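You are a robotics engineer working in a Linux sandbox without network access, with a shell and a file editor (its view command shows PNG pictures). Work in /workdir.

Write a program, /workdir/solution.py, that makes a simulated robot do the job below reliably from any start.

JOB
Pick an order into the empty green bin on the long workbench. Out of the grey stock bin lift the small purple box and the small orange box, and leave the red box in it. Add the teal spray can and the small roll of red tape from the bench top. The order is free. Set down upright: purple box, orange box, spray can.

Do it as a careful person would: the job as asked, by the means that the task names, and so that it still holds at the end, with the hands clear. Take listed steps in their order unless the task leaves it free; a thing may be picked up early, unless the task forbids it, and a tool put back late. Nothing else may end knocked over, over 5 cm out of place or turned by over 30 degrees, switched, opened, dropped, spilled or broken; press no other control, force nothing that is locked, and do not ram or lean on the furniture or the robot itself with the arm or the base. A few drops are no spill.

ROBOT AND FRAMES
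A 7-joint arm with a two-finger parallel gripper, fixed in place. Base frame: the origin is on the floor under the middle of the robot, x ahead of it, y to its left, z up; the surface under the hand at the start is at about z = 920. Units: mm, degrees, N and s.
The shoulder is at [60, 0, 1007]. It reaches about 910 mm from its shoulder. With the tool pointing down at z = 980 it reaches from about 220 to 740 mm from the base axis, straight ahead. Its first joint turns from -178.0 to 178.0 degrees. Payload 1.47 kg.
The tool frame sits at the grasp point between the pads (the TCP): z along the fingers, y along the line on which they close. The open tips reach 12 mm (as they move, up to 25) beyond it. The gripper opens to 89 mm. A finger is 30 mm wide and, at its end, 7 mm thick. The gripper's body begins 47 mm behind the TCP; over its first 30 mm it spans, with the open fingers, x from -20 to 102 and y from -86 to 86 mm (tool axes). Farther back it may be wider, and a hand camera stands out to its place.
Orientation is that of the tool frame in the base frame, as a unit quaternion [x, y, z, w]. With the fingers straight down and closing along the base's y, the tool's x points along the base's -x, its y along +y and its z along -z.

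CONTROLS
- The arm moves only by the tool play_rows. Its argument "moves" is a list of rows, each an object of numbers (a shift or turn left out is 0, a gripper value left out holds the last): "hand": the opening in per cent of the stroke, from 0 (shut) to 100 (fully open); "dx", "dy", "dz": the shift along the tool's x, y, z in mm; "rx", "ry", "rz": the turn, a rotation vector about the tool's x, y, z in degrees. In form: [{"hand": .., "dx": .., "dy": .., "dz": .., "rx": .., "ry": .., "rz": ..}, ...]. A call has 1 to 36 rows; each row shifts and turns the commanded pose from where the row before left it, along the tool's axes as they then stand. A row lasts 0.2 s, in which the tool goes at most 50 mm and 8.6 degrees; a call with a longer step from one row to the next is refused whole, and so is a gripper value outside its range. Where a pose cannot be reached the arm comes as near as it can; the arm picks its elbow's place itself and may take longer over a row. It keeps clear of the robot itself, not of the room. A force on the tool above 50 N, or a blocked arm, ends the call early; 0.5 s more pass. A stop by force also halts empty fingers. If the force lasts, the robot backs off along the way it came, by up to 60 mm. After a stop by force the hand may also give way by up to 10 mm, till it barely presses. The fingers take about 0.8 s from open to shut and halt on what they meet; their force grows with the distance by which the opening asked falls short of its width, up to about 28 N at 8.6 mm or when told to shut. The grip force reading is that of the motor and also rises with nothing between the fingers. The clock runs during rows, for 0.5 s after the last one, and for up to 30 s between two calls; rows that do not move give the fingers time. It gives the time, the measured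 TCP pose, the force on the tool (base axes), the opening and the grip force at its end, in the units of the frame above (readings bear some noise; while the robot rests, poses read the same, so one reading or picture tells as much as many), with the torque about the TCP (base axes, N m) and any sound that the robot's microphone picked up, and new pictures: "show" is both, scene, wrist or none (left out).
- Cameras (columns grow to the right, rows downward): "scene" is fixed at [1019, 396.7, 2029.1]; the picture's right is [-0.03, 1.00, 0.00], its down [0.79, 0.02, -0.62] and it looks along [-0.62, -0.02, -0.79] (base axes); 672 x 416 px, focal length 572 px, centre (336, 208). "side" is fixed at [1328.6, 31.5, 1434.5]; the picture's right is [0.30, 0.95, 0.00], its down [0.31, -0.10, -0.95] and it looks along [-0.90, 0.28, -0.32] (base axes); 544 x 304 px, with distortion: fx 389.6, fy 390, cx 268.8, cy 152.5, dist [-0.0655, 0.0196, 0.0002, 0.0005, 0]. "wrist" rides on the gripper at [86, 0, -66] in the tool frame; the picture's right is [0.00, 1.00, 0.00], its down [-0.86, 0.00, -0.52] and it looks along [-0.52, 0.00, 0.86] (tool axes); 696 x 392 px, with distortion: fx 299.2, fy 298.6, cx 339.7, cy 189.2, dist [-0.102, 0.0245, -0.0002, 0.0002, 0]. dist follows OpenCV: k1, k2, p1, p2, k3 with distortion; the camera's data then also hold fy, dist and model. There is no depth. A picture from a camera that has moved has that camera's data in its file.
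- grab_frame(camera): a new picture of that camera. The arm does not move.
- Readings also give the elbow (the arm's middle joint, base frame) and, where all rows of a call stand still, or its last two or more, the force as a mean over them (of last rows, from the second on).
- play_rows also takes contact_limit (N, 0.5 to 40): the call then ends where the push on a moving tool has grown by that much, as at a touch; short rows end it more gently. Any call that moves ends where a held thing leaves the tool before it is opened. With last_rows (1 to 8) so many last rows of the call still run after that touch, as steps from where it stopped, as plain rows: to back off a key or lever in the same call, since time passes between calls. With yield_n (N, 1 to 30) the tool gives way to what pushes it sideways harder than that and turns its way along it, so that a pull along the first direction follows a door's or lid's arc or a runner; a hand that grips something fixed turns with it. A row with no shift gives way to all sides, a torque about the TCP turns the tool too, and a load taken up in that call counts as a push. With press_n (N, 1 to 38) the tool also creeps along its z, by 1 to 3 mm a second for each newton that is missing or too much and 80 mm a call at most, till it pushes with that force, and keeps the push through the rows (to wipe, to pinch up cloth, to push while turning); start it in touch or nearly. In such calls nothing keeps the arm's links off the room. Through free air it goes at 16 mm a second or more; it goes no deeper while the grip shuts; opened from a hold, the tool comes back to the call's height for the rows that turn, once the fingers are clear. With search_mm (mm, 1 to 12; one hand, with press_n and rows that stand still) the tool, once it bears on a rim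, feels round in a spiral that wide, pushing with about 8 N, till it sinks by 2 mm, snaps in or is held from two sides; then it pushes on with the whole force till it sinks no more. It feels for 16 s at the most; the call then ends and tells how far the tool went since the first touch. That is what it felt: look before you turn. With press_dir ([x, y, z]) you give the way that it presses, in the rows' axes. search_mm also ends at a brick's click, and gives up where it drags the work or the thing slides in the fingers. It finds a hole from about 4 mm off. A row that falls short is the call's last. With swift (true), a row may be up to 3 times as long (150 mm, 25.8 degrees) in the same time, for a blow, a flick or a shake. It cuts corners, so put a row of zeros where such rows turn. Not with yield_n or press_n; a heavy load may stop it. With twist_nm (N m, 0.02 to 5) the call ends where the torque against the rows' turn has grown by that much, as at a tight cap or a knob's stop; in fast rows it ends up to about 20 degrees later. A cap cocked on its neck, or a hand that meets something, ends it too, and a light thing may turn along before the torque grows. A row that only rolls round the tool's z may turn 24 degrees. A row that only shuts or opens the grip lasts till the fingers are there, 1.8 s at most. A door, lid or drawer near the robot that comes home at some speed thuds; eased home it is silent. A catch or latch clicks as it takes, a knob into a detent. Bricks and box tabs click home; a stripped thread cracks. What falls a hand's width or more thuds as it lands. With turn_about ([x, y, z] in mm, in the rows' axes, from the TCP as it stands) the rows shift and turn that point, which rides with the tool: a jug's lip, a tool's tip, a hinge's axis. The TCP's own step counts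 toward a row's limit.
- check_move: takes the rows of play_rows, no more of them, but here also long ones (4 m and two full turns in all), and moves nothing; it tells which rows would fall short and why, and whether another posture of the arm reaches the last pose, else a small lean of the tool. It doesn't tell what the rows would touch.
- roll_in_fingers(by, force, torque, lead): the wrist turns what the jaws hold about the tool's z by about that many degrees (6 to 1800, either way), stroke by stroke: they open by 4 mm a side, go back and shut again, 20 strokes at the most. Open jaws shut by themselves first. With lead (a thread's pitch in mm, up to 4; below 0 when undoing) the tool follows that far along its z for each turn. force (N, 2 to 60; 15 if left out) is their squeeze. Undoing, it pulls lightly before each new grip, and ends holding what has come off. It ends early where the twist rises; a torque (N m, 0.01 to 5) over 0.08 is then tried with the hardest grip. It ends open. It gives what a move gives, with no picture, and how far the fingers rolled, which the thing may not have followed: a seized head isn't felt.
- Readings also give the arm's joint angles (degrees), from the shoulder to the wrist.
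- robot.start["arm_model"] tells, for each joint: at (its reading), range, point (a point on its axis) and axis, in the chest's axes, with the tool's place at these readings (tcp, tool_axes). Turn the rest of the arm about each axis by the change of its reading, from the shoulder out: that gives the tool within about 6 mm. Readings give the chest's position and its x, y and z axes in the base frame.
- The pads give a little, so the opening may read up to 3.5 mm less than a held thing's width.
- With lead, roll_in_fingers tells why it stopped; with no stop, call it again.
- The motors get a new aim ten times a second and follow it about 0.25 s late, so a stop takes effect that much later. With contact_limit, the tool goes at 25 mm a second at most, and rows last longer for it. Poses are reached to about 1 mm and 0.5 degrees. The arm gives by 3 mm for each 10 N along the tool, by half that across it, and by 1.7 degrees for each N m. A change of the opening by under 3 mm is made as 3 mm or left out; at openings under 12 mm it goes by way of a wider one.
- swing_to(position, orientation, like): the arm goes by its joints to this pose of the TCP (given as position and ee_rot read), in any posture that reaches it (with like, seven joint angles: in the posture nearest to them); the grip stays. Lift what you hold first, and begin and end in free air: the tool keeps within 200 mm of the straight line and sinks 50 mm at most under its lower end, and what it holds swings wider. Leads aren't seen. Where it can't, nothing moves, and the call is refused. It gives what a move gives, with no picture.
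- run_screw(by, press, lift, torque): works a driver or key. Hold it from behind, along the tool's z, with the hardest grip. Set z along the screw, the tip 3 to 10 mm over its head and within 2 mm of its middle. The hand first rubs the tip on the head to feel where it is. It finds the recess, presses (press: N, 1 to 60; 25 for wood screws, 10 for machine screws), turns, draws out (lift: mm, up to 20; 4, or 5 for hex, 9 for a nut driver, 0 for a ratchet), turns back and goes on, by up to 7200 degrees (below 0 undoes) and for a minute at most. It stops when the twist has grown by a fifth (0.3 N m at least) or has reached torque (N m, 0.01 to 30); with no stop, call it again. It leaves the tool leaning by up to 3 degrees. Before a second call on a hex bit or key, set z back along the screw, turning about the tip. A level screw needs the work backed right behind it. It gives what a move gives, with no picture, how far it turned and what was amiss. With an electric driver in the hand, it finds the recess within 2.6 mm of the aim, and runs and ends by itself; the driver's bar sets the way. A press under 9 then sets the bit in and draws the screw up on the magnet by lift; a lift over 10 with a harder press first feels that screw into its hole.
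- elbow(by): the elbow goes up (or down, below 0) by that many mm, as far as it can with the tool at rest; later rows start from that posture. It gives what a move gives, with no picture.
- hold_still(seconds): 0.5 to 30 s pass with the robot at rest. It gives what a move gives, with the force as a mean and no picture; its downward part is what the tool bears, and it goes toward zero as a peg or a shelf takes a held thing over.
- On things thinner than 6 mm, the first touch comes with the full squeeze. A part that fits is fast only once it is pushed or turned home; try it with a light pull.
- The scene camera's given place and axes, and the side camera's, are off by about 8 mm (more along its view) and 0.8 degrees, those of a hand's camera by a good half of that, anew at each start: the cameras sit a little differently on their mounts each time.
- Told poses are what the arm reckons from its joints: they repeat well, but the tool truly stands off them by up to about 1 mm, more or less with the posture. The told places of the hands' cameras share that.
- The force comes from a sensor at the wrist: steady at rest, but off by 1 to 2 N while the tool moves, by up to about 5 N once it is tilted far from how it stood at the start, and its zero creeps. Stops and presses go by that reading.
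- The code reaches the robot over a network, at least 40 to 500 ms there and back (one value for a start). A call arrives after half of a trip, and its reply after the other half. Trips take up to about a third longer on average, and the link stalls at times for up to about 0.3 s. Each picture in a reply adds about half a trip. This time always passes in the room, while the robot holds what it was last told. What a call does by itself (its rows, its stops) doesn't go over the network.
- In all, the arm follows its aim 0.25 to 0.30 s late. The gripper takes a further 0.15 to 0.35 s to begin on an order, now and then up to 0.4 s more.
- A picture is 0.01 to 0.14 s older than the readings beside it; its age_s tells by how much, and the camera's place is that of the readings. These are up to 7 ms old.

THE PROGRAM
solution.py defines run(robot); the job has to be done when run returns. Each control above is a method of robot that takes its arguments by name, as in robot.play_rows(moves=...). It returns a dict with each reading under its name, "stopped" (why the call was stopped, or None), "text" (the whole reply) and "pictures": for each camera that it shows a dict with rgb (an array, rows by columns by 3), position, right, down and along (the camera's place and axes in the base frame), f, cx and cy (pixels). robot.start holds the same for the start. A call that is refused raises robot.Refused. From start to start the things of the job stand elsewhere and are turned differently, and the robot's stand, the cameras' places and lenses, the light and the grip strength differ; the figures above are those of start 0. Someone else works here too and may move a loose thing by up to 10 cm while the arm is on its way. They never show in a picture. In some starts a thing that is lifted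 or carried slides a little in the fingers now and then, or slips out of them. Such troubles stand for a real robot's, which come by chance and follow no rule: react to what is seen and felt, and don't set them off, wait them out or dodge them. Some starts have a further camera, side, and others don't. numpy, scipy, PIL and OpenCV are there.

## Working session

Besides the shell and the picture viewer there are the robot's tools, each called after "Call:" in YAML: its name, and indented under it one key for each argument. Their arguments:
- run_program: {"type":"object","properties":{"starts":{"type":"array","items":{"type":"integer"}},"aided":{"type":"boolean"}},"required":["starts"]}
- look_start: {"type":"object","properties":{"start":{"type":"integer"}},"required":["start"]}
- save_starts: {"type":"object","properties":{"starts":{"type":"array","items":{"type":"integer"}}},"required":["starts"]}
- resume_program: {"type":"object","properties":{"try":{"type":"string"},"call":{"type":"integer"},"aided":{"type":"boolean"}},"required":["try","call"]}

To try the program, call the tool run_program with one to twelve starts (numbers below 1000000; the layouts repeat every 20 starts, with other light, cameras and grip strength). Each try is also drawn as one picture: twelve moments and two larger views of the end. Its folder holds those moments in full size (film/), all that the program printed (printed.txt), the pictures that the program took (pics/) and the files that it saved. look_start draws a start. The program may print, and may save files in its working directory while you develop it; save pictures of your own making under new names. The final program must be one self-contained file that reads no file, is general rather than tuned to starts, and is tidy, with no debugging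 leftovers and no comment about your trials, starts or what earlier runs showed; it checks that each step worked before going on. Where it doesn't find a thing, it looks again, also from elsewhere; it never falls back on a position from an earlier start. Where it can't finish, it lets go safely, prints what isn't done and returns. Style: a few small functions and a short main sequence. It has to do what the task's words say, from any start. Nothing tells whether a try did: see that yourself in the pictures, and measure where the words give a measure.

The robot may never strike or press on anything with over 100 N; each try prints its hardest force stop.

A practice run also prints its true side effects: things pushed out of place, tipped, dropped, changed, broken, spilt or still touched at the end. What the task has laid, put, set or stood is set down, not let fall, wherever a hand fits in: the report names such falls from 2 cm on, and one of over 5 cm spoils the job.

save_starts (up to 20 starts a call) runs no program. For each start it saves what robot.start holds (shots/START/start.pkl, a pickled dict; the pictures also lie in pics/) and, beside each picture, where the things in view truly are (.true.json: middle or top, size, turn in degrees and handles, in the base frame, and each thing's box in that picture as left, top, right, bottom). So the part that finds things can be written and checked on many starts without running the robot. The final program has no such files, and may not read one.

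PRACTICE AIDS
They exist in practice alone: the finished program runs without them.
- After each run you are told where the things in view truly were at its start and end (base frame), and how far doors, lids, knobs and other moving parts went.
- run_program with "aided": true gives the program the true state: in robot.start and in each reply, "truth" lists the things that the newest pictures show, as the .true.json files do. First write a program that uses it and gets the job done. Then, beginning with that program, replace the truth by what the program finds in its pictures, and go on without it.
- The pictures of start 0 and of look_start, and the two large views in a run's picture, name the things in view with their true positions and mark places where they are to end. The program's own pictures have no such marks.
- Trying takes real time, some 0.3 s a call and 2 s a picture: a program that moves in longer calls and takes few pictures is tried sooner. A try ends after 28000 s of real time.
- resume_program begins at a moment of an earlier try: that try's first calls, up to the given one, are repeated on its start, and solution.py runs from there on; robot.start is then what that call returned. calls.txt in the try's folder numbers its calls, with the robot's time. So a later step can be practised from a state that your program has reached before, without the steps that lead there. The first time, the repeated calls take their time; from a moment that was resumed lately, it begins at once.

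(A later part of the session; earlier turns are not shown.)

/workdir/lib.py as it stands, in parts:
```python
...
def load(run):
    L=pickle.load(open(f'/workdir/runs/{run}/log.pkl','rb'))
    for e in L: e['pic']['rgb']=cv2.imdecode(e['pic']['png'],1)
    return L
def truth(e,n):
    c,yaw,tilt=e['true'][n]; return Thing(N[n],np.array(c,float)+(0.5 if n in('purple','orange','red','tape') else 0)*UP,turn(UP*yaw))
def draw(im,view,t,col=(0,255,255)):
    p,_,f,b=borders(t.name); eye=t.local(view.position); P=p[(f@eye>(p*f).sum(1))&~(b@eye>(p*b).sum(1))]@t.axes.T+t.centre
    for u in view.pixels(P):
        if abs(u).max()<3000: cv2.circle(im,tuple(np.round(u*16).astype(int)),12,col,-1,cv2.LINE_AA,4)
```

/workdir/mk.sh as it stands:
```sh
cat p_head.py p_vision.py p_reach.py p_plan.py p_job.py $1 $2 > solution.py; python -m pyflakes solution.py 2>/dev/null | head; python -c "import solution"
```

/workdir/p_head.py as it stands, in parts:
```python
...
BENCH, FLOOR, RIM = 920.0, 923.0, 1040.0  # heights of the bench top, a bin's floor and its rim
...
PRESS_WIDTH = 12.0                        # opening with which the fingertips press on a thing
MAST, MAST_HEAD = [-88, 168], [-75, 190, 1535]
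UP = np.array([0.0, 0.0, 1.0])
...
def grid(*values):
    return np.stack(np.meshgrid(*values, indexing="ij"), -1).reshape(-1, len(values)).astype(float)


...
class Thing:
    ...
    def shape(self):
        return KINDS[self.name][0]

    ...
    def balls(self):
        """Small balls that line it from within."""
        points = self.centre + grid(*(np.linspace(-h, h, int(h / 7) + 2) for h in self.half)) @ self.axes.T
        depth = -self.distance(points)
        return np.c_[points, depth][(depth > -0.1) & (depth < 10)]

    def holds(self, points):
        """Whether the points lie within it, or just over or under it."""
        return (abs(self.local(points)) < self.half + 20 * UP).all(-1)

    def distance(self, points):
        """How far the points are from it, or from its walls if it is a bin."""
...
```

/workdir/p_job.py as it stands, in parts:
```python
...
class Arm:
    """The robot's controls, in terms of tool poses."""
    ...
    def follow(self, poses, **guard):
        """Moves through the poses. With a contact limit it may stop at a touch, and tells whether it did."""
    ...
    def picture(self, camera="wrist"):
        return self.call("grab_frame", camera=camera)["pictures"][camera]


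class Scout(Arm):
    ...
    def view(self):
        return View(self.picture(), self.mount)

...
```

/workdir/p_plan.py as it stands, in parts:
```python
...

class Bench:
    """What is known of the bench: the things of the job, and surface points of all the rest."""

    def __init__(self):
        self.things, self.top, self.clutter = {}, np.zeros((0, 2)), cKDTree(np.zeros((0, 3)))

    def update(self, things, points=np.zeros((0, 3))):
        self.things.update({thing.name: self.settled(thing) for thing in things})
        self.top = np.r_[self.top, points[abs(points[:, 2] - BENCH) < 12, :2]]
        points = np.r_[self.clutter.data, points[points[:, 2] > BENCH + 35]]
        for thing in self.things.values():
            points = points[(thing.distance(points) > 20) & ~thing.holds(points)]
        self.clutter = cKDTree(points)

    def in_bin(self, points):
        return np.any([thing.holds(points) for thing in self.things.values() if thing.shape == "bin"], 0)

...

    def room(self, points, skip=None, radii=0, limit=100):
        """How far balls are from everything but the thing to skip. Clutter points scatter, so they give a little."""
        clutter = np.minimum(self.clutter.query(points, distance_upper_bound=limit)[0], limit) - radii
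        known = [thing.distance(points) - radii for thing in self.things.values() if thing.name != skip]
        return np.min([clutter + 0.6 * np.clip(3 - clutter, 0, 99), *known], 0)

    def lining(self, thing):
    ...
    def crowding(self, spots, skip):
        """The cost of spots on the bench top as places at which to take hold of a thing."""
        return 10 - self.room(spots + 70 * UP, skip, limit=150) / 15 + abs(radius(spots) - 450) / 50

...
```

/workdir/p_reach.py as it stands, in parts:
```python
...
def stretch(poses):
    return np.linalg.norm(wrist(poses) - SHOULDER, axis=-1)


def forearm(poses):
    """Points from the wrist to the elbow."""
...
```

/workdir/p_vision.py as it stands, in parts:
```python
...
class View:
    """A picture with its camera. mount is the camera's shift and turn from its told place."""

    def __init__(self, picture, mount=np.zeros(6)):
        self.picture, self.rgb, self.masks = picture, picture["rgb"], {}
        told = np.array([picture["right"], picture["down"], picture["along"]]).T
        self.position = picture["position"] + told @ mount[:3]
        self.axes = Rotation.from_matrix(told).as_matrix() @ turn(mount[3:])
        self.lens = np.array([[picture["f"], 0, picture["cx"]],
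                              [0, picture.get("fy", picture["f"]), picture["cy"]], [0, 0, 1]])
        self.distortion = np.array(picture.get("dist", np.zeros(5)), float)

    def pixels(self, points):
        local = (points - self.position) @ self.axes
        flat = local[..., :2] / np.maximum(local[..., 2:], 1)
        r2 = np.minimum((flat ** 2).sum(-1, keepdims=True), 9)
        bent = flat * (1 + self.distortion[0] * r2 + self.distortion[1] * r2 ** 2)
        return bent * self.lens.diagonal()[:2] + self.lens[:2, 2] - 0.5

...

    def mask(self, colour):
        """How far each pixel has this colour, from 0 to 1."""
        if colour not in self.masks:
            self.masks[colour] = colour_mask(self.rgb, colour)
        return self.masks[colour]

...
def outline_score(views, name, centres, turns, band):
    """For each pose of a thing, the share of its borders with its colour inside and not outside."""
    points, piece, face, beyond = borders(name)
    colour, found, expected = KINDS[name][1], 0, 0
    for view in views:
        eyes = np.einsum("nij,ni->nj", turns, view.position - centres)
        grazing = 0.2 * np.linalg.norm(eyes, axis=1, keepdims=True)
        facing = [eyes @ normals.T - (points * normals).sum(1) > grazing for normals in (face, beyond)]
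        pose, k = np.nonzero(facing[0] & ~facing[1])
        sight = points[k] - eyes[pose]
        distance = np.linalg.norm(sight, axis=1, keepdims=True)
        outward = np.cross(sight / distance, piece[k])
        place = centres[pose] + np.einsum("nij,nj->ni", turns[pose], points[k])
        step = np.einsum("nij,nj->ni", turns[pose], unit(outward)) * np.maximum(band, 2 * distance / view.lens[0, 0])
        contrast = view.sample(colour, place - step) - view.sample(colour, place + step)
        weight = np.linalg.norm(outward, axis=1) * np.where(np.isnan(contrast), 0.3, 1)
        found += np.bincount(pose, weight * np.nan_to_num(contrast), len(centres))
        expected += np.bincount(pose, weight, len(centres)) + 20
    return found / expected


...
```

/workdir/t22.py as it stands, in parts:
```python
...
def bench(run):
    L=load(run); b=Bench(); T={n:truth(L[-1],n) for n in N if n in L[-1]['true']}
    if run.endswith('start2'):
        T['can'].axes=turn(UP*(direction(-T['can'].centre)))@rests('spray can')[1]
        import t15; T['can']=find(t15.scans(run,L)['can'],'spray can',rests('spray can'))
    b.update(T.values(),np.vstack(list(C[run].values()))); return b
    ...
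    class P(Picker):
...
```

```bash
cd /workdir && grep -n -A7 "choose_grasp.*tape" runs/019_start39/out.txt | cut -c1-170 | head -12; grep -n -A9 "choose_grasp.*tape" runs/019_start43/out.txt | cut -c1-170 | head -24; grep -n -A9 "choose_grasp.*spray" runs/019_start26/out.txt | cut -c1-170 | head -24; grep -n -A22 "choose_grasp.*spray" runs/019_start39/out.txt | cut -c1-170 | grep -v "track [gor]" | head -40
```

```text
21:   choose_grasp #57 t102 cpu1 tape [242.  493.8 949.  333.8   0. ] r526 roll-96 cost 7.0 depth -10
22-      track tape None
23-tape: it is no longer there
24-      recognise tape s0.88 up[0.0, 0.0, 1.0] err [-2.1 -0.3  0.5]
25-   scan #76 t138 cpu4 tape [242.  493.8 929.5] True
26:   choose_grasp #77 t138 cpu1 tape [241.9 493.7 949.  333.8   0. ] r526 roll-96 cost 7.0 depth -10
27-      track tape None
28-tape: it is no longer there
29-      recognise tape s0.87 up[0.0, 0.0, 1.0] err [-2.1 -0.3  0.5]
30-   scan #96 t177 cpu4 tape [241.9 493.7 929.5] True
31:   choose_grasp #98 t177 cpu1 tape [241.9 493.7 943.  321.8  -5. ] r526 roll-108 cost 7.0 depth -4
32-      track tape None
24:   choose_grasp #73 t89 cpu0 tape [150.  424.1 943.  408.    0. ] r434 roll-30 cost 2.9 depth -4
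25-      track tape s0.79 up[0.0, 0.0, 1.0] err [0.1 0.4 0.5]
26-   !! moved tape (array([150., 424., 929.]), 56.0, 0) -> [209. 502. 929.] 62.0 0 t 101.4 tcp [151.0, 424.3, 968.7]
27-      track tape s0.53 up[0.0, 0.0, 1.0] err [0.  0.2 0.5]
28-tape: it has moved
29-      track purple s0.75 up[0.0, 0.0, 1.0] err [1.1 0.2 0.5] dyaw 0.7
30-      track tape s0.87 up[0.0, 0.0, 1.0] err [0.1 0.3 0.5]
31:   choose_grasp #87 t109 cpu2 tape [209.1 502.3 946.  127.5   5. ] r524 roll54 cost 6.2 depth -7
32-      track tape None
33-tape: it is no longer there
34-      recognise tape s0.87 up[0.0, 0.0, 1.0] err [0.2 0.  0.5]
35-   scan #106 t134 cpu4 tape [209.1 502.3 929.5] True
36:   choose_grasp #107 t134 cpu1 tape [209.2 502.  946.  127.5   5. ] r524 roll54 cost 6.2 depth -7
37-      track tape None
38-tape: it is no longer there
39-      recognise tape s0.87 up[0.0, 0.0, 1.0] err [0.3 0.2 0.5]
40-   scan #126 t160 cpu4 tape [209.2 502.  929.5] True
41:   choose_grasp #127 t160 cpu1 tape [209.3 502.2 946.  127.4   5. ] r524 roll54 cost 6.2 depth -7
42-      track tape None
43-tape: it is no longer there
44-      recognise tape s0.87 up[0.0, 0.0, 1.0] err [0.3 0.1 0.5]
45-   scan #146 t187 cpu3 tape [209.3 502.2 929.5] True
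46:   choose_grasp #147 t187 cpu1 tape [209.3 502.1 946.  127.4   5. ] r524 roll54 cost 6.2 depth -7
47-      track tape None
74:   choose_grasp #184 t288 cpu0 spray can [ 766.1  543.  1085.   391.5   70. ] r891 roll-6 cost 28.3 depth 35
75-      track can s0.58 up[0.0, 0.0, 1.0] err [-1.8 -0.   0. ]
76-      track can s0.61 up[0.0, 0.0, 1.0] err [-1.8  0.2  0. ]
77-   !! moved purple (array([306., 195., 965.]), -133.0, 0) -> [303. 190. 965.] -133.0 0 t 302.3 tcp [765.1, 543.3, 1114.8]
78-   !! moved green (array([378., 169., 980.]), -133.0, 0) -> [375. 163. 980.] -133.0 None t 302.3 tcp [765.1, 543.3, 1114.8]
79-   !! moved orange (array([408., 100., 965.]), -133.0, 0) -> [405.  95. 965.] -133.0 0 t 302.3 tcp [765.1, 543.3, 1114.8]
80-   !! moved tape (array([362., 151., 932.]), 138.0, 0) -> [358. 144. 932.] 138.0 0 t 302.3 tcp [765.1, 543.3, 1114.8]
81-spray can: the hand touched something on its way down
82-   TEXT call 195 t 305.0 the forearm leant on something, up to 9 N [727.8, 512.5, 1264.2] F [0.2, -0.3, 1.1] w 79.5
83-      track can s0.79 up[0.0, 0.0, 1.0] err [-1.3 -0.1 -0. ]
84:   choose_grasp #199 t309 cpu0 spray can [ 766.5  542.6 1085.   391.4   70. ] r891 roll-6 cost 28.8 depth 35
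85-      track can s0.58 up[0.0, 0.0, 1.0] err [-2.1 -0.1 -0. ]
86-      track can s0.62 up[0.0, 0.0, 1.0] err [-2.  0. -0.]
87-spray can: the hand touched something on its way down
88-   TEXT call 210 t 326.3 the forearm leant on something, up to 10 N [729.8, 512.7, 1263.5] F [0.0, -0.2, 0.6] w 79.5
89-      track can s0.80 up[0.0, 0.0, 1.0] err [-1.9  0.  -0. ]
90:   choose_grasp #214 t330 cpu0 spray can [ 765.8  542.8 1085.   391.5   70. ] r890 roll-6 cost 28.3 depth 35
91-      track can s0.59 up[0.0, 0.0, 1.0] err [-2.1 -0.2 -0. ]
92-      track can s0.62 up[0.0, 0.0, 1.0] err [-2.2  0.1 -0. ]
93-   !! moved purple (array([302., 189., 965.]), -134.0, 0) -> [299. 186. 965.] -134.0 0 t 344.7 tcp [765.1, 542.3, 1114.4]
94-   !! moved green (array([373., 161., 980.]), -134.0, 0) -> [371. 157. 980.] -134.0 None t 344.7 tcp [765.1, 542.3, 1114.4]
95-   !! moved orange (array([403.,  92., 965.]), -133.0, 0) -> [401.  89. 965.] -133.0 0 t 344.7 tcp [765.1, 542.3, 1114.4]
96-   !! moved tape (array([356., 142., 932.]), 138.0, 0) -> [354. 139. 932.] 138.0 0 t 344.7 tcp [765.1, 542.3, 1114.4]
97-spray can: the hand touched something on its way down
88:   choose_grasp #254 t493 cpu1 spray can [ 628.3  470.8 1091.    39.6   25. ] r738 roll0 cost 9.9 depth 29
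89-      track can s0.81 up[0.0, 0.0, 1.0] err [-3.9 -0.2  0. ]
90-      track can s0.74 up[0.0, 0.0, 1.0] err [-2.1  1.5  0. ]
91-   check_load #265 t516 cpu0 [-46.    0.5  81.3] can s0.33 up[0.0, 0.13, 0.99] err [-5.2 -1.5 -7.6] tilt 1
92-   pick #265 t516 cpu0 w 64.0 F [0.3, -0.3, 1.7] joints [32.0, 43.8, 19.6, 39.3, -15.8, 73.2, 5.4]
93-   !! moved can (array([ 632.,  472., 1020.]), 54.0, 1) -> [ 623.  467. 1020.] 54.0 0 t 519.3 tcp [590.6, 440.6, 1201.4]
94-   TEXT call 267 t 519.3 stopped in row 5: the held thing left the tool; the commanded pose is now the measured one [590.6, 440.6, 1201.4] F [-0.4, 0.5, -0.1] w 26.5
95-   let_go #268 t522 cpu0 [ 590.8  440.8 1201.6   39.1   25. ]
96-spray can: it slipped out of the hand
97-      recognise can s0.78 up[0.0, 0.0, 1.0] err [-4.2 -1.5  0. ]
98-   scan #281 t538 cpu3 spray can [ 585.1  435.6 1020. ] True
99:   choose_grasp #282 t538 cpu1 spray can [ 618.8  465.5 1088.    39.8   20. ] r727 roll0 cost 8.8 depth 32
100-      track can s0.82 up[0.0, 0.0, 1.0] err [-3.5 -0.4  0. ]
101-      track can s0.75 up[0.0, 0.0, 1.0] err [-2.3  0.9  0. ]
102-   check_load #294 t566 cpu0 [-23.5  -0.3  63.5] can s0.75 up[-0.0, -0.0, 1.0] err [-1.4 -0.4 -1.7]
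103-   pick #294 t566 cpu0 w 63.5 F [-0.5, 0.3, -2.9] joints [32.5, 45.1, 20.6, 35.3, -16.0, 81.4, 4.8]
104-   check_load #299 t574 cpu0 [-23.5  -0.3  63.5] can s0.75 up[-0.0, 0.0, 1.0] err [-0.5 -1.  -1.6]
106-      track purple s0.79 up[0.0, -0.0, 1.0] err [-2.6 -0.3  0.5] dyaw 0.1
108-   set_down #304 t589 cpu0 True [ 384.1  344.8 1090.7   50.5   20. ] r473 roll4 dz 1.2 uv [48.3  0.4]
110-      track purple s0.79 up[0.0, -0.0, 1.0] err [-3.2 -0.8  0.5] dyaw 0.7
112-      track can s0.66 up[-0.0, 0.0, 1.0] err [-3.3  0.3  0. ]
113-      recognise tape s0.87 up[0.0, 0.0, 1.0] err [-2.2 -0.2  0.5]
114-   scan #320 t610 cpu4 tape [241.4 493.1 929.5] True
115-   choose_grasp #321 t610 cpu7 tape [241.8 493.8 949.  309.8   0. ] r526 roll-120 cost 7.4 depth -10
116-      track tape None
117-tape: it is no longer there
118-      recognise tape s0.87 up[0.0, 0.0, 1.0] err [-2.3 -0.2  0.5]
119-   scan #340 t656 cpu4 tape [241.8 493.8 929.5] True
120-   choose_grasp #341 t656 cpu7 tape [241.7 493.8 949.  309.8   0. ] r526 roll-120 cost 7.4 depth -10
121-      track tape None
```

```bash
cd /workdir && ls runs/019_start26/film; sed -n '186,200p' runs/019_start26/calls.txt | cut -c1-250; ls runs/019_start26/pics | tail -3; python - <<'E'
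import pickle,numpy as np
np.set_printoptions(precision=1,suppress=True,linewidth=170)
s=pickle.load(open('shots/0/start.pkl','rb'))
print(s['arm_model'])
E
```

```text
00_0s.png
01_20s.png
02_49s.png
03_83s.png
04_106s.png
05_135s.png
06_176s.png
07_224s.png
08_285s.png
09_400s.png
10_495s.png
11_593s.png
186 290.2 s check_move
187 291.3 s play_rows
188 294.0 s play_rows
189 295.7 s play_rows
190 295.8 s grab_frame
191 299.2 s play_rows
192 299.4 s grab_frame
193 302.3 s play_rows
194 302.6 s check_move
195 305.0 s play_rows
196 307.7 s play_rows
197 309.0 s play_rows
198 309.1 s grab_frame
199 309.7 s check_move
200 311.0 s play_rows
439_wrist.png
441_wrist.json
441_wrist.png
{'at': [74.39, -1.44, 1.25, 83.34, -0.03, 97.97, -104.45], 'range': [[-175.0, 175.0], [-116.0, 118.0], [-175.0, 175.0], [-3.0, 181.0], [-175.0, 175.0], [-95.0, 178.0], [-175.0, 175.0]], 'point': [[60.0, 0.0, 0.0], [60.0, 0.0, 0.0], [58.0, -7.1, 292.9], [71.0, 43.8, 294.2], [152.3, 361.7, 419.2], [152.3, 361.7, 419.2], [171.3, 435.5, 322.3]], 'axis': [[0.0, 0.0, 1.0], [-0.9631, 0.269, 0.0], [-0.0068, -0.0242, 0.9997], [-0.9688, 0.2479, -0.0005], [0.2454, 0.9592, 0.1408], [-0.9688, 0.248, -0.0011], [0.0016, 0.0018, -1.0]], 'slides': [False, False, False, False, False, False, False], 'tcp': [171.6, 435.8, 172.5], 'tool_axes': [[-1.0, -0.0016, -0.0016], [-0.0016, 1.0, 0.0018], [0.0016, 0.0018, -1.0]]}
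```

```bash
cd /workdir && python - <<'E'
import cv2,numpy as np
a=[cv2.imread(f'runs/019_start26/film/{f}') for f in ('09_400s.png','10_495s.png','11_593s.png')]
print(a[0].shape); cv2.imwrite('v/s.png',np.hstack(a[:2]+[a[2]])[:, :, :] if a[0].shape[1]<500 else np.vstack([np.hstack(a[:2]),np.hstack([a[2],a[2]*0])]))
E
grep -c "" runs/019_start26/out.txt; grep "TEXT\|elbow" runs/019_start26/out.txt | cut -c1-160 | head -8
```

```text
(400, 640, 3)
168
   TEXT call 195 t 305.0 the forearm leant on something, up to 9 N [727.8, 512.5, 1264.2] F [0.2, -0.3, 1.1] w 79.5
   TEXT call 210 t 326.3 the forearm leant on something, up to 10 N [729.8, 512.7, 1263.5] F [0.0, -0.2, 0.6] w 79.5
   TEXT call 326 t 487.9 the forearm leant on something, up to 20 N [728.3, 513.1, 1264.5] F [0.2, -0.2, 1.1] w 79.5
   TEXT call 386 t 573.4 the forearm leant on something, up to 7 N [727.9, 512.7, 1265.3] F [0.0, -0.2, 0.9] w 79.5
```

View /workdir/v/s.png

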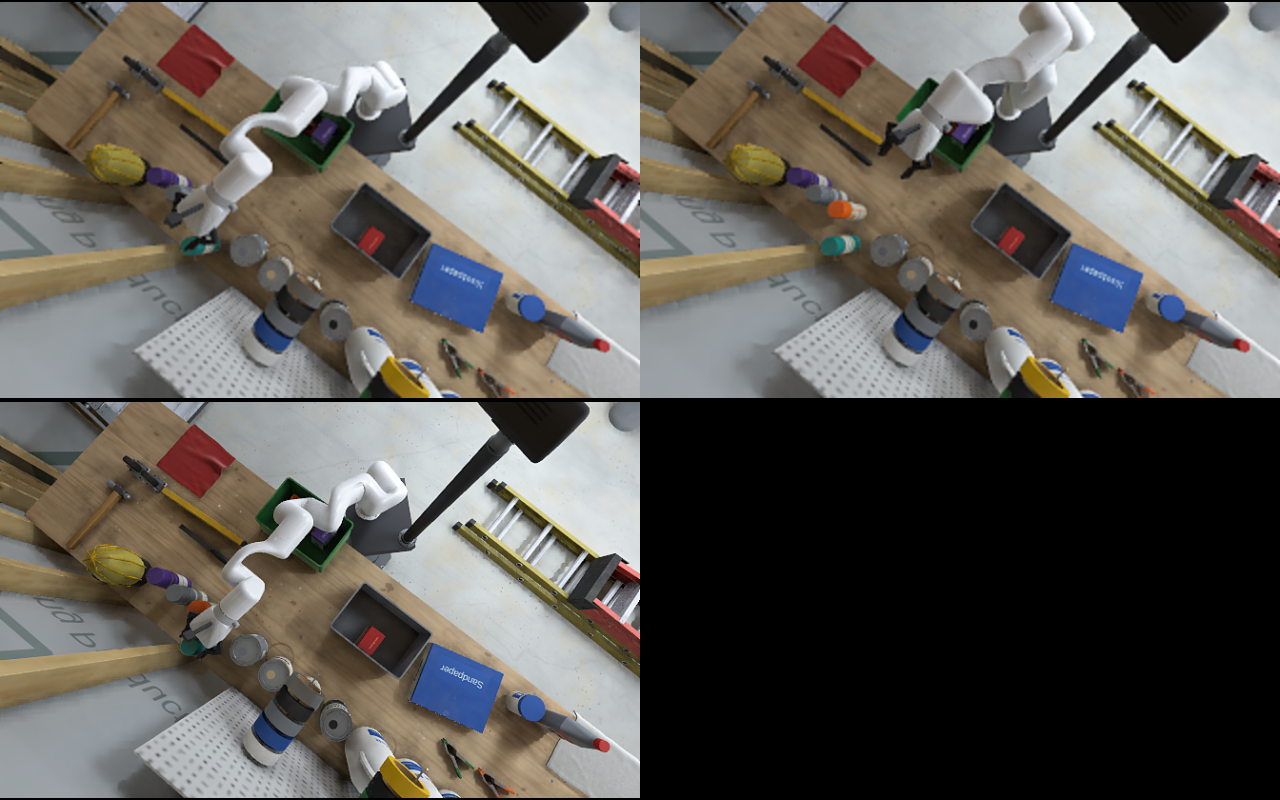

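```bash
cd /workdir && cat > d_exp.py <<'E'

np.set_printoptions(precision=1, suppress=True, linewidth=170)
def run(robot):
    a=Arm(robot)
    def say(t): print(t,a.pose,'st %.0f'%stretch(a.pose),'elbow',a.reply['elbow'],'model',forearm(a.pose)[-1],a.reply['joint angles'],a.reply['stopped'] and a.reply['stopped'][:60])
    say('at'); a.reply=robot.elbow(by=100); say('up')
    p=a.pose
    for z in (1135,1125,1115,1105,1095):
        q=np.r_[765.1,543.2,z,391.5,70]; hit=a.follow(np.linspace(a.pose*[1,1,1,0,1]+[0,0,0,391.5,0],q,4)[1:],contact_limit=4); say(z)
        a.reply=robot.elbow(by=100); say('  up')
        if hit: break
E
sh mk.sh d_exp.py
```

```text
(no output)
```

Call:
resume_program:
  try: "019_start26"
  call: 191

```text
start 26: the program ran to its end; ended at 310 s after 9 calls; force stops 0; side effects: none; picture: runs/020_start26/film.png
truly, at the start (base frame, mm): rivets box middle [170.0, 495.0, 965.0], turned -135.0 degrees; green parts bin top [378.0, 169.0, 923.0], turned -133.0 degrees; wall anchors box middle [71.0, 594.0, 965.0], turned -135.0 degrees; starting fluid spray can middle [778.0, 549.0, 1020.0], turned -85.0 degrees; electrical tape roll middle [296.0, 419.0, 929.0], turned 173.0 degrees; parts bin middle [148.0, 573.0, 980.0], turned -135.0 degrees; roofing nails box middle [184.0, 608.0, 965.0], turned -135.0 degrees; parts bin middle [378.0, 169.0, 980.0], turned -133.0 degrees; duct tape roll middle [423.0, 706.0, 1211.0], turned -45.0 degrees
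truly, at the end (base frame, mm): rivets box middle [300.0, 187.0, 965.0], turned -135.0 degrees; wall anchors box middle [399.0, 89.0, 965.0], turned -134.0 degrees; starting fluid spray can middle [778.0, 549.0, 1020.0], turned -85.0 degrees; electrical tape roll middle [354.0, 141.0, 932.0], turned 136.0 degrees; marking spray can middle [746.0, 434.0, 1020.0], turned 39.0 degrees; quart floor paint can middle [624.0, 585.0, 981.0], turned 21.0 degrees; lubricant spray can middle [815.0, 373.0, 1020.0], turned -83.0 degrees; degreaser spray can middle [872.0, 309.0, 1020.0], turned -76.0 degrees; quart varnish can middle [535.0, 681.0, 981.0], turned -17.0 degrees; masking tape roll middle [520.0, 803.0, 1211.0], turned -45.0 degrees; emery cloth roll middle [488.0, 771.0, 1211.0], turned -45.0 degrees; joint tape roll middle [553.0, 836.0, 1211.0], turned -45.0 degrees; friction tape roll middle [455.0, 738.0, 1211.0], turned -45.0 degrees; duct tape roll middle [423.0, 706.0, 1211.0], turned -45.0 degrees; flat file middle [774.0, 158.0, 930.0], turned -45.0 degrees; quart trim enamel can middle [438.0, 769.0, 981.0], turned -44.0 degrees
at [ 759.2  537.3 1149.7   31.7   70. ] st 644 elbow [288.8, 158.9, 1110.0] model [ 274.9  173.5 1118.9] [31.4, 60.1, 18.5, 33.4, -43.6, 20.2, 29.5] None
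up [ 759.2  537.7 1149.6   31.6   70. ] st 644 elbow [285.9, 163.0, 1111.9] model [ 275.   174.  1117.9] [33.7, 59.3, 11.0, 34.3, -34.3, 18.7, 26.5] None
1135 [ 765.2  543.1 1133.9   31.8   69.9] st 648 elbow [289.9, 177.0, 1072.8] model [ 283.1  180.4 1087.4] [35.4, 67.2, 11.3, 22.6, -30.9, 22.1, 21.9] None
  up [ 764.9  542.4 1136.    31.2   70.1] st 648 elbow [288.9, 175.2, 1081.0] model [ 282.1  180.2 1090.6] [36.6, 65.5, 5.0, 25.3, -24.8, 20.4, 21.7] None
1125 [ 765.6  544.  1124.6   31.8   70.1] st 647 elbow [286.9, 174.0, 1091.2] model [ 281.9  179.6 1092.5] [37.2, 63.5, 1.1, 30.8, -21.1, 16.7, 21.4] None
  up [ 765.6  544.  1124.4   31.8   70.1] st 647 elbow [286.9, 174.0, 1091.2] model [ 281.8  179.6 1092.7] [37.2, 63.5, 1.1, 30.8, -21.1, 16.7, 21.4] None
1115 [ 764.1  542.5 1114.9   31.3   69.9] st 643 elbow [283.9, 170.9, 1102.8] model [ 278.4  177.5 1105.1] [37.6, 61.1, -1.1, 36.5, -22.5, 13.6, 24.8] None
  up [ 764.2  542.5 1115.    31.3   70.1] st 643 elbow [283.9, 170.9, 1102.8] model [ 278.4  177.3 1105.3] [37.6, 61.1, -1.1, 36.5, -22.5, 13.6, 24.9] None
1105 [ 764.8  543.1 1114.7   31.2   70. ] st 644 elbow [284.9, 172.0, 1100.0] model [ 279.2  178.2 1102. ] [37.6, 61.7, -1.0, 35.4, -22.3, 14.1, 24.5] stopped in row 3: the force on the tool changed by as much a
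  up [ 764.8  543.1 1114.8   31.1   70. ] st 644 elbow [284.9, 172.0, 1100.0] model [ 279.1  178.3 1101.9] [37.6, 61.7, -1.0, 35.5, -22.3, 14.0, 24.5] None
```

```bash
cd /workdir && export OMP_NUM_THREADS=1 && cat > t29.py <<'E'
from t23 import *
L=load('019_start23'); ims=[]
for n in (60,390,244):
    e=min([e for e in L if e['cam']=='wrist'],key=lambda e:abs(e['n']-n)); v=View(e['pic'],e['mount']); im=v.rgb[:,:,::-1].copy(); m=cv2.cvtColor((v.mask('teal')*255).astype(np.uint8),cv2.COLOR_GRAY2BGR)
    t=truth(e,'can'); draw(m,v,t,(0,0,255)); ims.append(cv2.resize(np.hstack([im,m]),None,fx=.7,fy=.7,interpolation=cv2.INTER_AREA))
    h=cv2.cvtColor(v.rgb.astype(np.float32)/255,cv2.COLOR_RGB2HSV); u=v.pixels(t.centre+UP*100).astype(int); print(h[u[1],u[0]]*[1,100,100])
b=bench('008_start6'); P=b.clutter.data; o=np.array([747,434,0.]); P=P[np.linalg.norm((P-o)[:,:2],axis=1)<75]
im=np.full((822,500,3),255,np.uint8)
for k,(lo,hi) in enumerate(((1108,1150),(1080,1108),(1000,1080))):
    cv2.circle(im,(250,137+274*k),33*2,(0,0,255),1)
    for p in P[(P[:,2]>lo)&(P[:,2]<=hi)]: cv2.circle(im,(int(250-2*(p[1]-o[1])),int(137+274*k-2*(p[0]-o[0]))),4,(0,0,0),-1)
cv2.imwrite('v/s.png',np.hstack([np.vstack(ims),im]))
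E
python t29.py
```

```text
[170.3  60.8  40. ]
[167.4  55.9  13.3]
[171.4  59.6  36.9]
```

View /workdir/v/s.png

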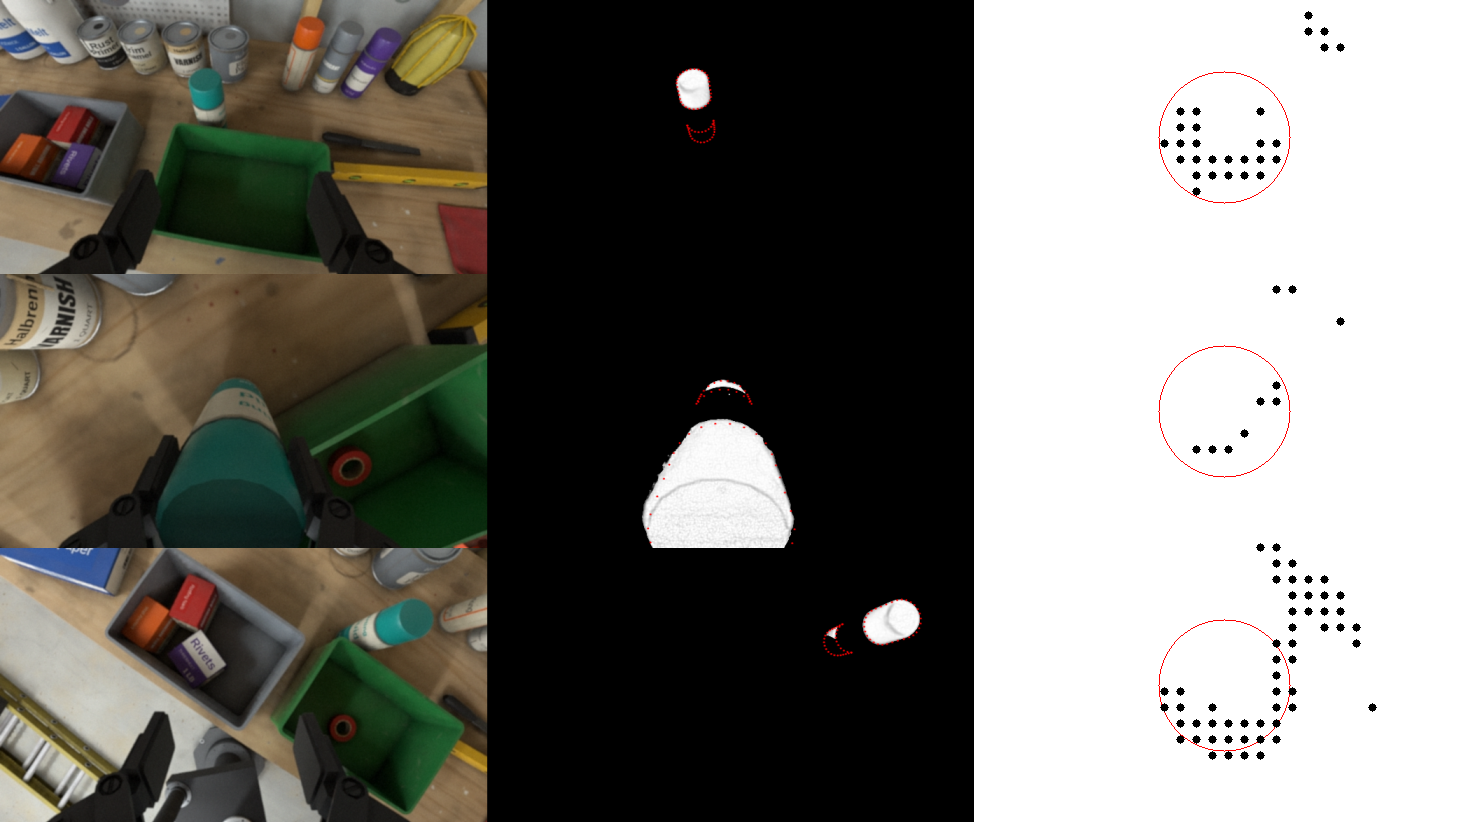

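```bash
cd /workdir && export OMP_NUM_THREADS=1 && python - <<'E'
def sub(f,*pairs):
    s=open(f).read()
    for a,b in zip(pairs[::2],pairs[1::2]):
        assert a in s,(f,a[:60]); s=s.replace(a,b)
    open(f,'w').write(s)
open('ed.py','w').write('''def sub(f,*pairs):
    s=open(f).read()
    for a,b in zip(pairs[::2],pairs[1::2]):
        assert a in s,(f,a[:60]); s=s.replace(a,b)
    open(f,'w').write(s)
''')
sub('p_head.py','''MAST, MAST_HEAD''','''CELL, CORNER, CELLS = 8, np.array([-600, -904, BENCH]), np.array([220, 250, 64])  # the grid that maps clutter
MAST, MAST_HEAD''')
sub('p_vision.py','''    """A picture with its camera. mount is the camera's shift and turn from its told place."""

    def __init__(self, picture, mount=np.zeros(6)):
        self.picture, self.rgb, self.masks = picture, picture["rgb"], {}''','''    """A picture with its camera. mount is the camera's shift and turn from its told place."""

    def __init__(self, picture, mount=np.zeros(6), bins=()):
        self.picture, self.rgb, self.bins, self.masks = picture, picture["rgb"], bins, {}''',
'''    def mask(self, colour):''','''    def hides(self, points, name):
        """Whether the wall of a bin stands before these points of a thing."""
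        sight = self.position - points
        exits = points + sight * np.clip((RIM - points[..., 2:]) / np.maximum(sight[..., 2:], 1), 0, 1)
        return np.any([box.holds(points) != box.holds(exits) for box in self.bins if box.name != name], 0)

    def mask(self, colour):''',
'''        weight = np.linalg.norm(outward, axis=1) * np.where(np.isnan(contrast), 0.3, 1)
        found += np.bincount(pose, weight * np.nan_to_num(contrast), len(centres))
        expected += np.bincount(pose, weight, len(centres)) + 20''','''        shown, weight = ~(np.isnan(contrast) | view.hides(place, name)), np.linalg.norm(outward, axis=1)
        found += np.bincount(pose, weight * np.where(shown, contrast, 0), len(centres))
        expected += np.bincount(pose, weight * np.where(shown, 1, 0.3), len(centres)) + 20''')
sub('p_plan.py','''class Bench:''','''def clutter_field(points):
    """Distances to the clutter on the grid. It is taken as solid under these points and across small holes."""
    tops, cells = np.zeros(CELLS[:2], np.uint8), np.clip(np.round((points - CORNER) / CELL), 0, CELLS - 2).astype(int)
    np.maximum.at(tops, tuple(cells[:, :2].T), cells[:, 2].astype(np.uint8))
    tops = cv2.morphologyEx(tops, cv2.MORPH_CLOSE, cv2.getStructuringElement(cv2.MORPH_ELLIPSE, (7, 7)))
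    free = np.arange(CELLS[2]) > np.where(tops, tops, -1.0)[..., None]
    free[0, 0] = False
    return CELL * ndimage.distance_transform_edt(free)


class Bench:''',
'''        self.things, self.top, self.clutter = {}, np.zeros((0, 2)), cKDTree(np.zeros((0, 3)))
''','''        self.things, self.top, self.clutter, self.field = {}, np.zeros((0, 2)), np.zeros((0, 3)), np.zeros((1, 1, 1)) + 999
''','self.clutter.data','self.clutter',
'''        self.clutter = cKDTree(points)
''','''        if not np.array_equal(points, self.clutter):
            self.clutter, self.field = points, clutter_field(points)

    def bins(self):
        return [thing for thing in self.things.values() if thing.shape == "bin"]
''','[thing.holds(points) for thing in self.things.values() if thing.shape == "bin"]','[box.holds(points) for box in self.bins()]',
'''    def room(self, points, skip=None, radii=0, limit=100):
        """How far balls are from everything but the thing to skip. Clutter points scatter, so they give a little."""
        clutter = np.minimum(self.clutter.query(points, distance_upper_bound=limit)[0], limit) - radii
        known = [thing.distance(points) - radii for thing in self.things.values() if thing.name != skip]
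        return np.min([clutter + 0.6 * np.clip(3 - clutter, 0, 99), *known], 0)
''','''    def room(self, points, skip=None, radii=0):
        """How far balls are from everything but the thing to skip. Clutter points scatter, so they give a little."""
        cells = np.moveaxis((points - CORNER) / CELL, -1, 0)
        clutter = ndimage.map_coordinates(self.field, cells, order=1, mode="nearest") - radii
        known = [thing.distance(points) - radii for thing in self.things.values() if thing.name != skip]
        return np.min([clutter + 0.5 * np.clip(3 - clutter, 0, 99), *known], 0)
''','self.room(spots + 70 * UP, skip, limit=150) / 15','np.minimum(self.room(spots + 70 * UP, skip), 150) / 15')
sub('p_job.py','View(self.picture(), self.mount)','View(self.picture(), self.mount, self.bench.bins())')
sub('t23.py','b.clutter.data','b.clutter')
E
cat > t30.py <<'E'
from t23 import *
ims=[]
for run in ('008_start2','008_start6','011_start59','011_start40','010_start55','009_start45'):
    t0=time.time(); b=bench(run); print(time.time()-t0)
    h=(b.field==0).sum(2); im=cv2.applyColorMap(np.uint8(np.clip(h*6,0,255)),cv2.COLORMAP_JET); im[h==0]=255
    im=cv2.resize(im,None,fx=4,fy=4,interpolation=cv2.INTER_NEAREST)
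    for t in b.things.values():
        for p in t.balls()[:,:3]: cv2.circle(im,tuple(int(x) for x in ((p-CORNER)[1::-1]/2+2)),1,(0,0,0),-1)
    ims.append(im[210:800,400:980][::-1,::-1])
cv2.imwrite('v/s.png',np.vstack([np.hstack(ims[:3]),np.hstack(ims[3:])]))
E
python t30.py
```

```text
1.3019278049468994
0.4584336280822754
0.4099702835083008
0.3882133960723877
0.45345067977905273
0.368607759475708
```

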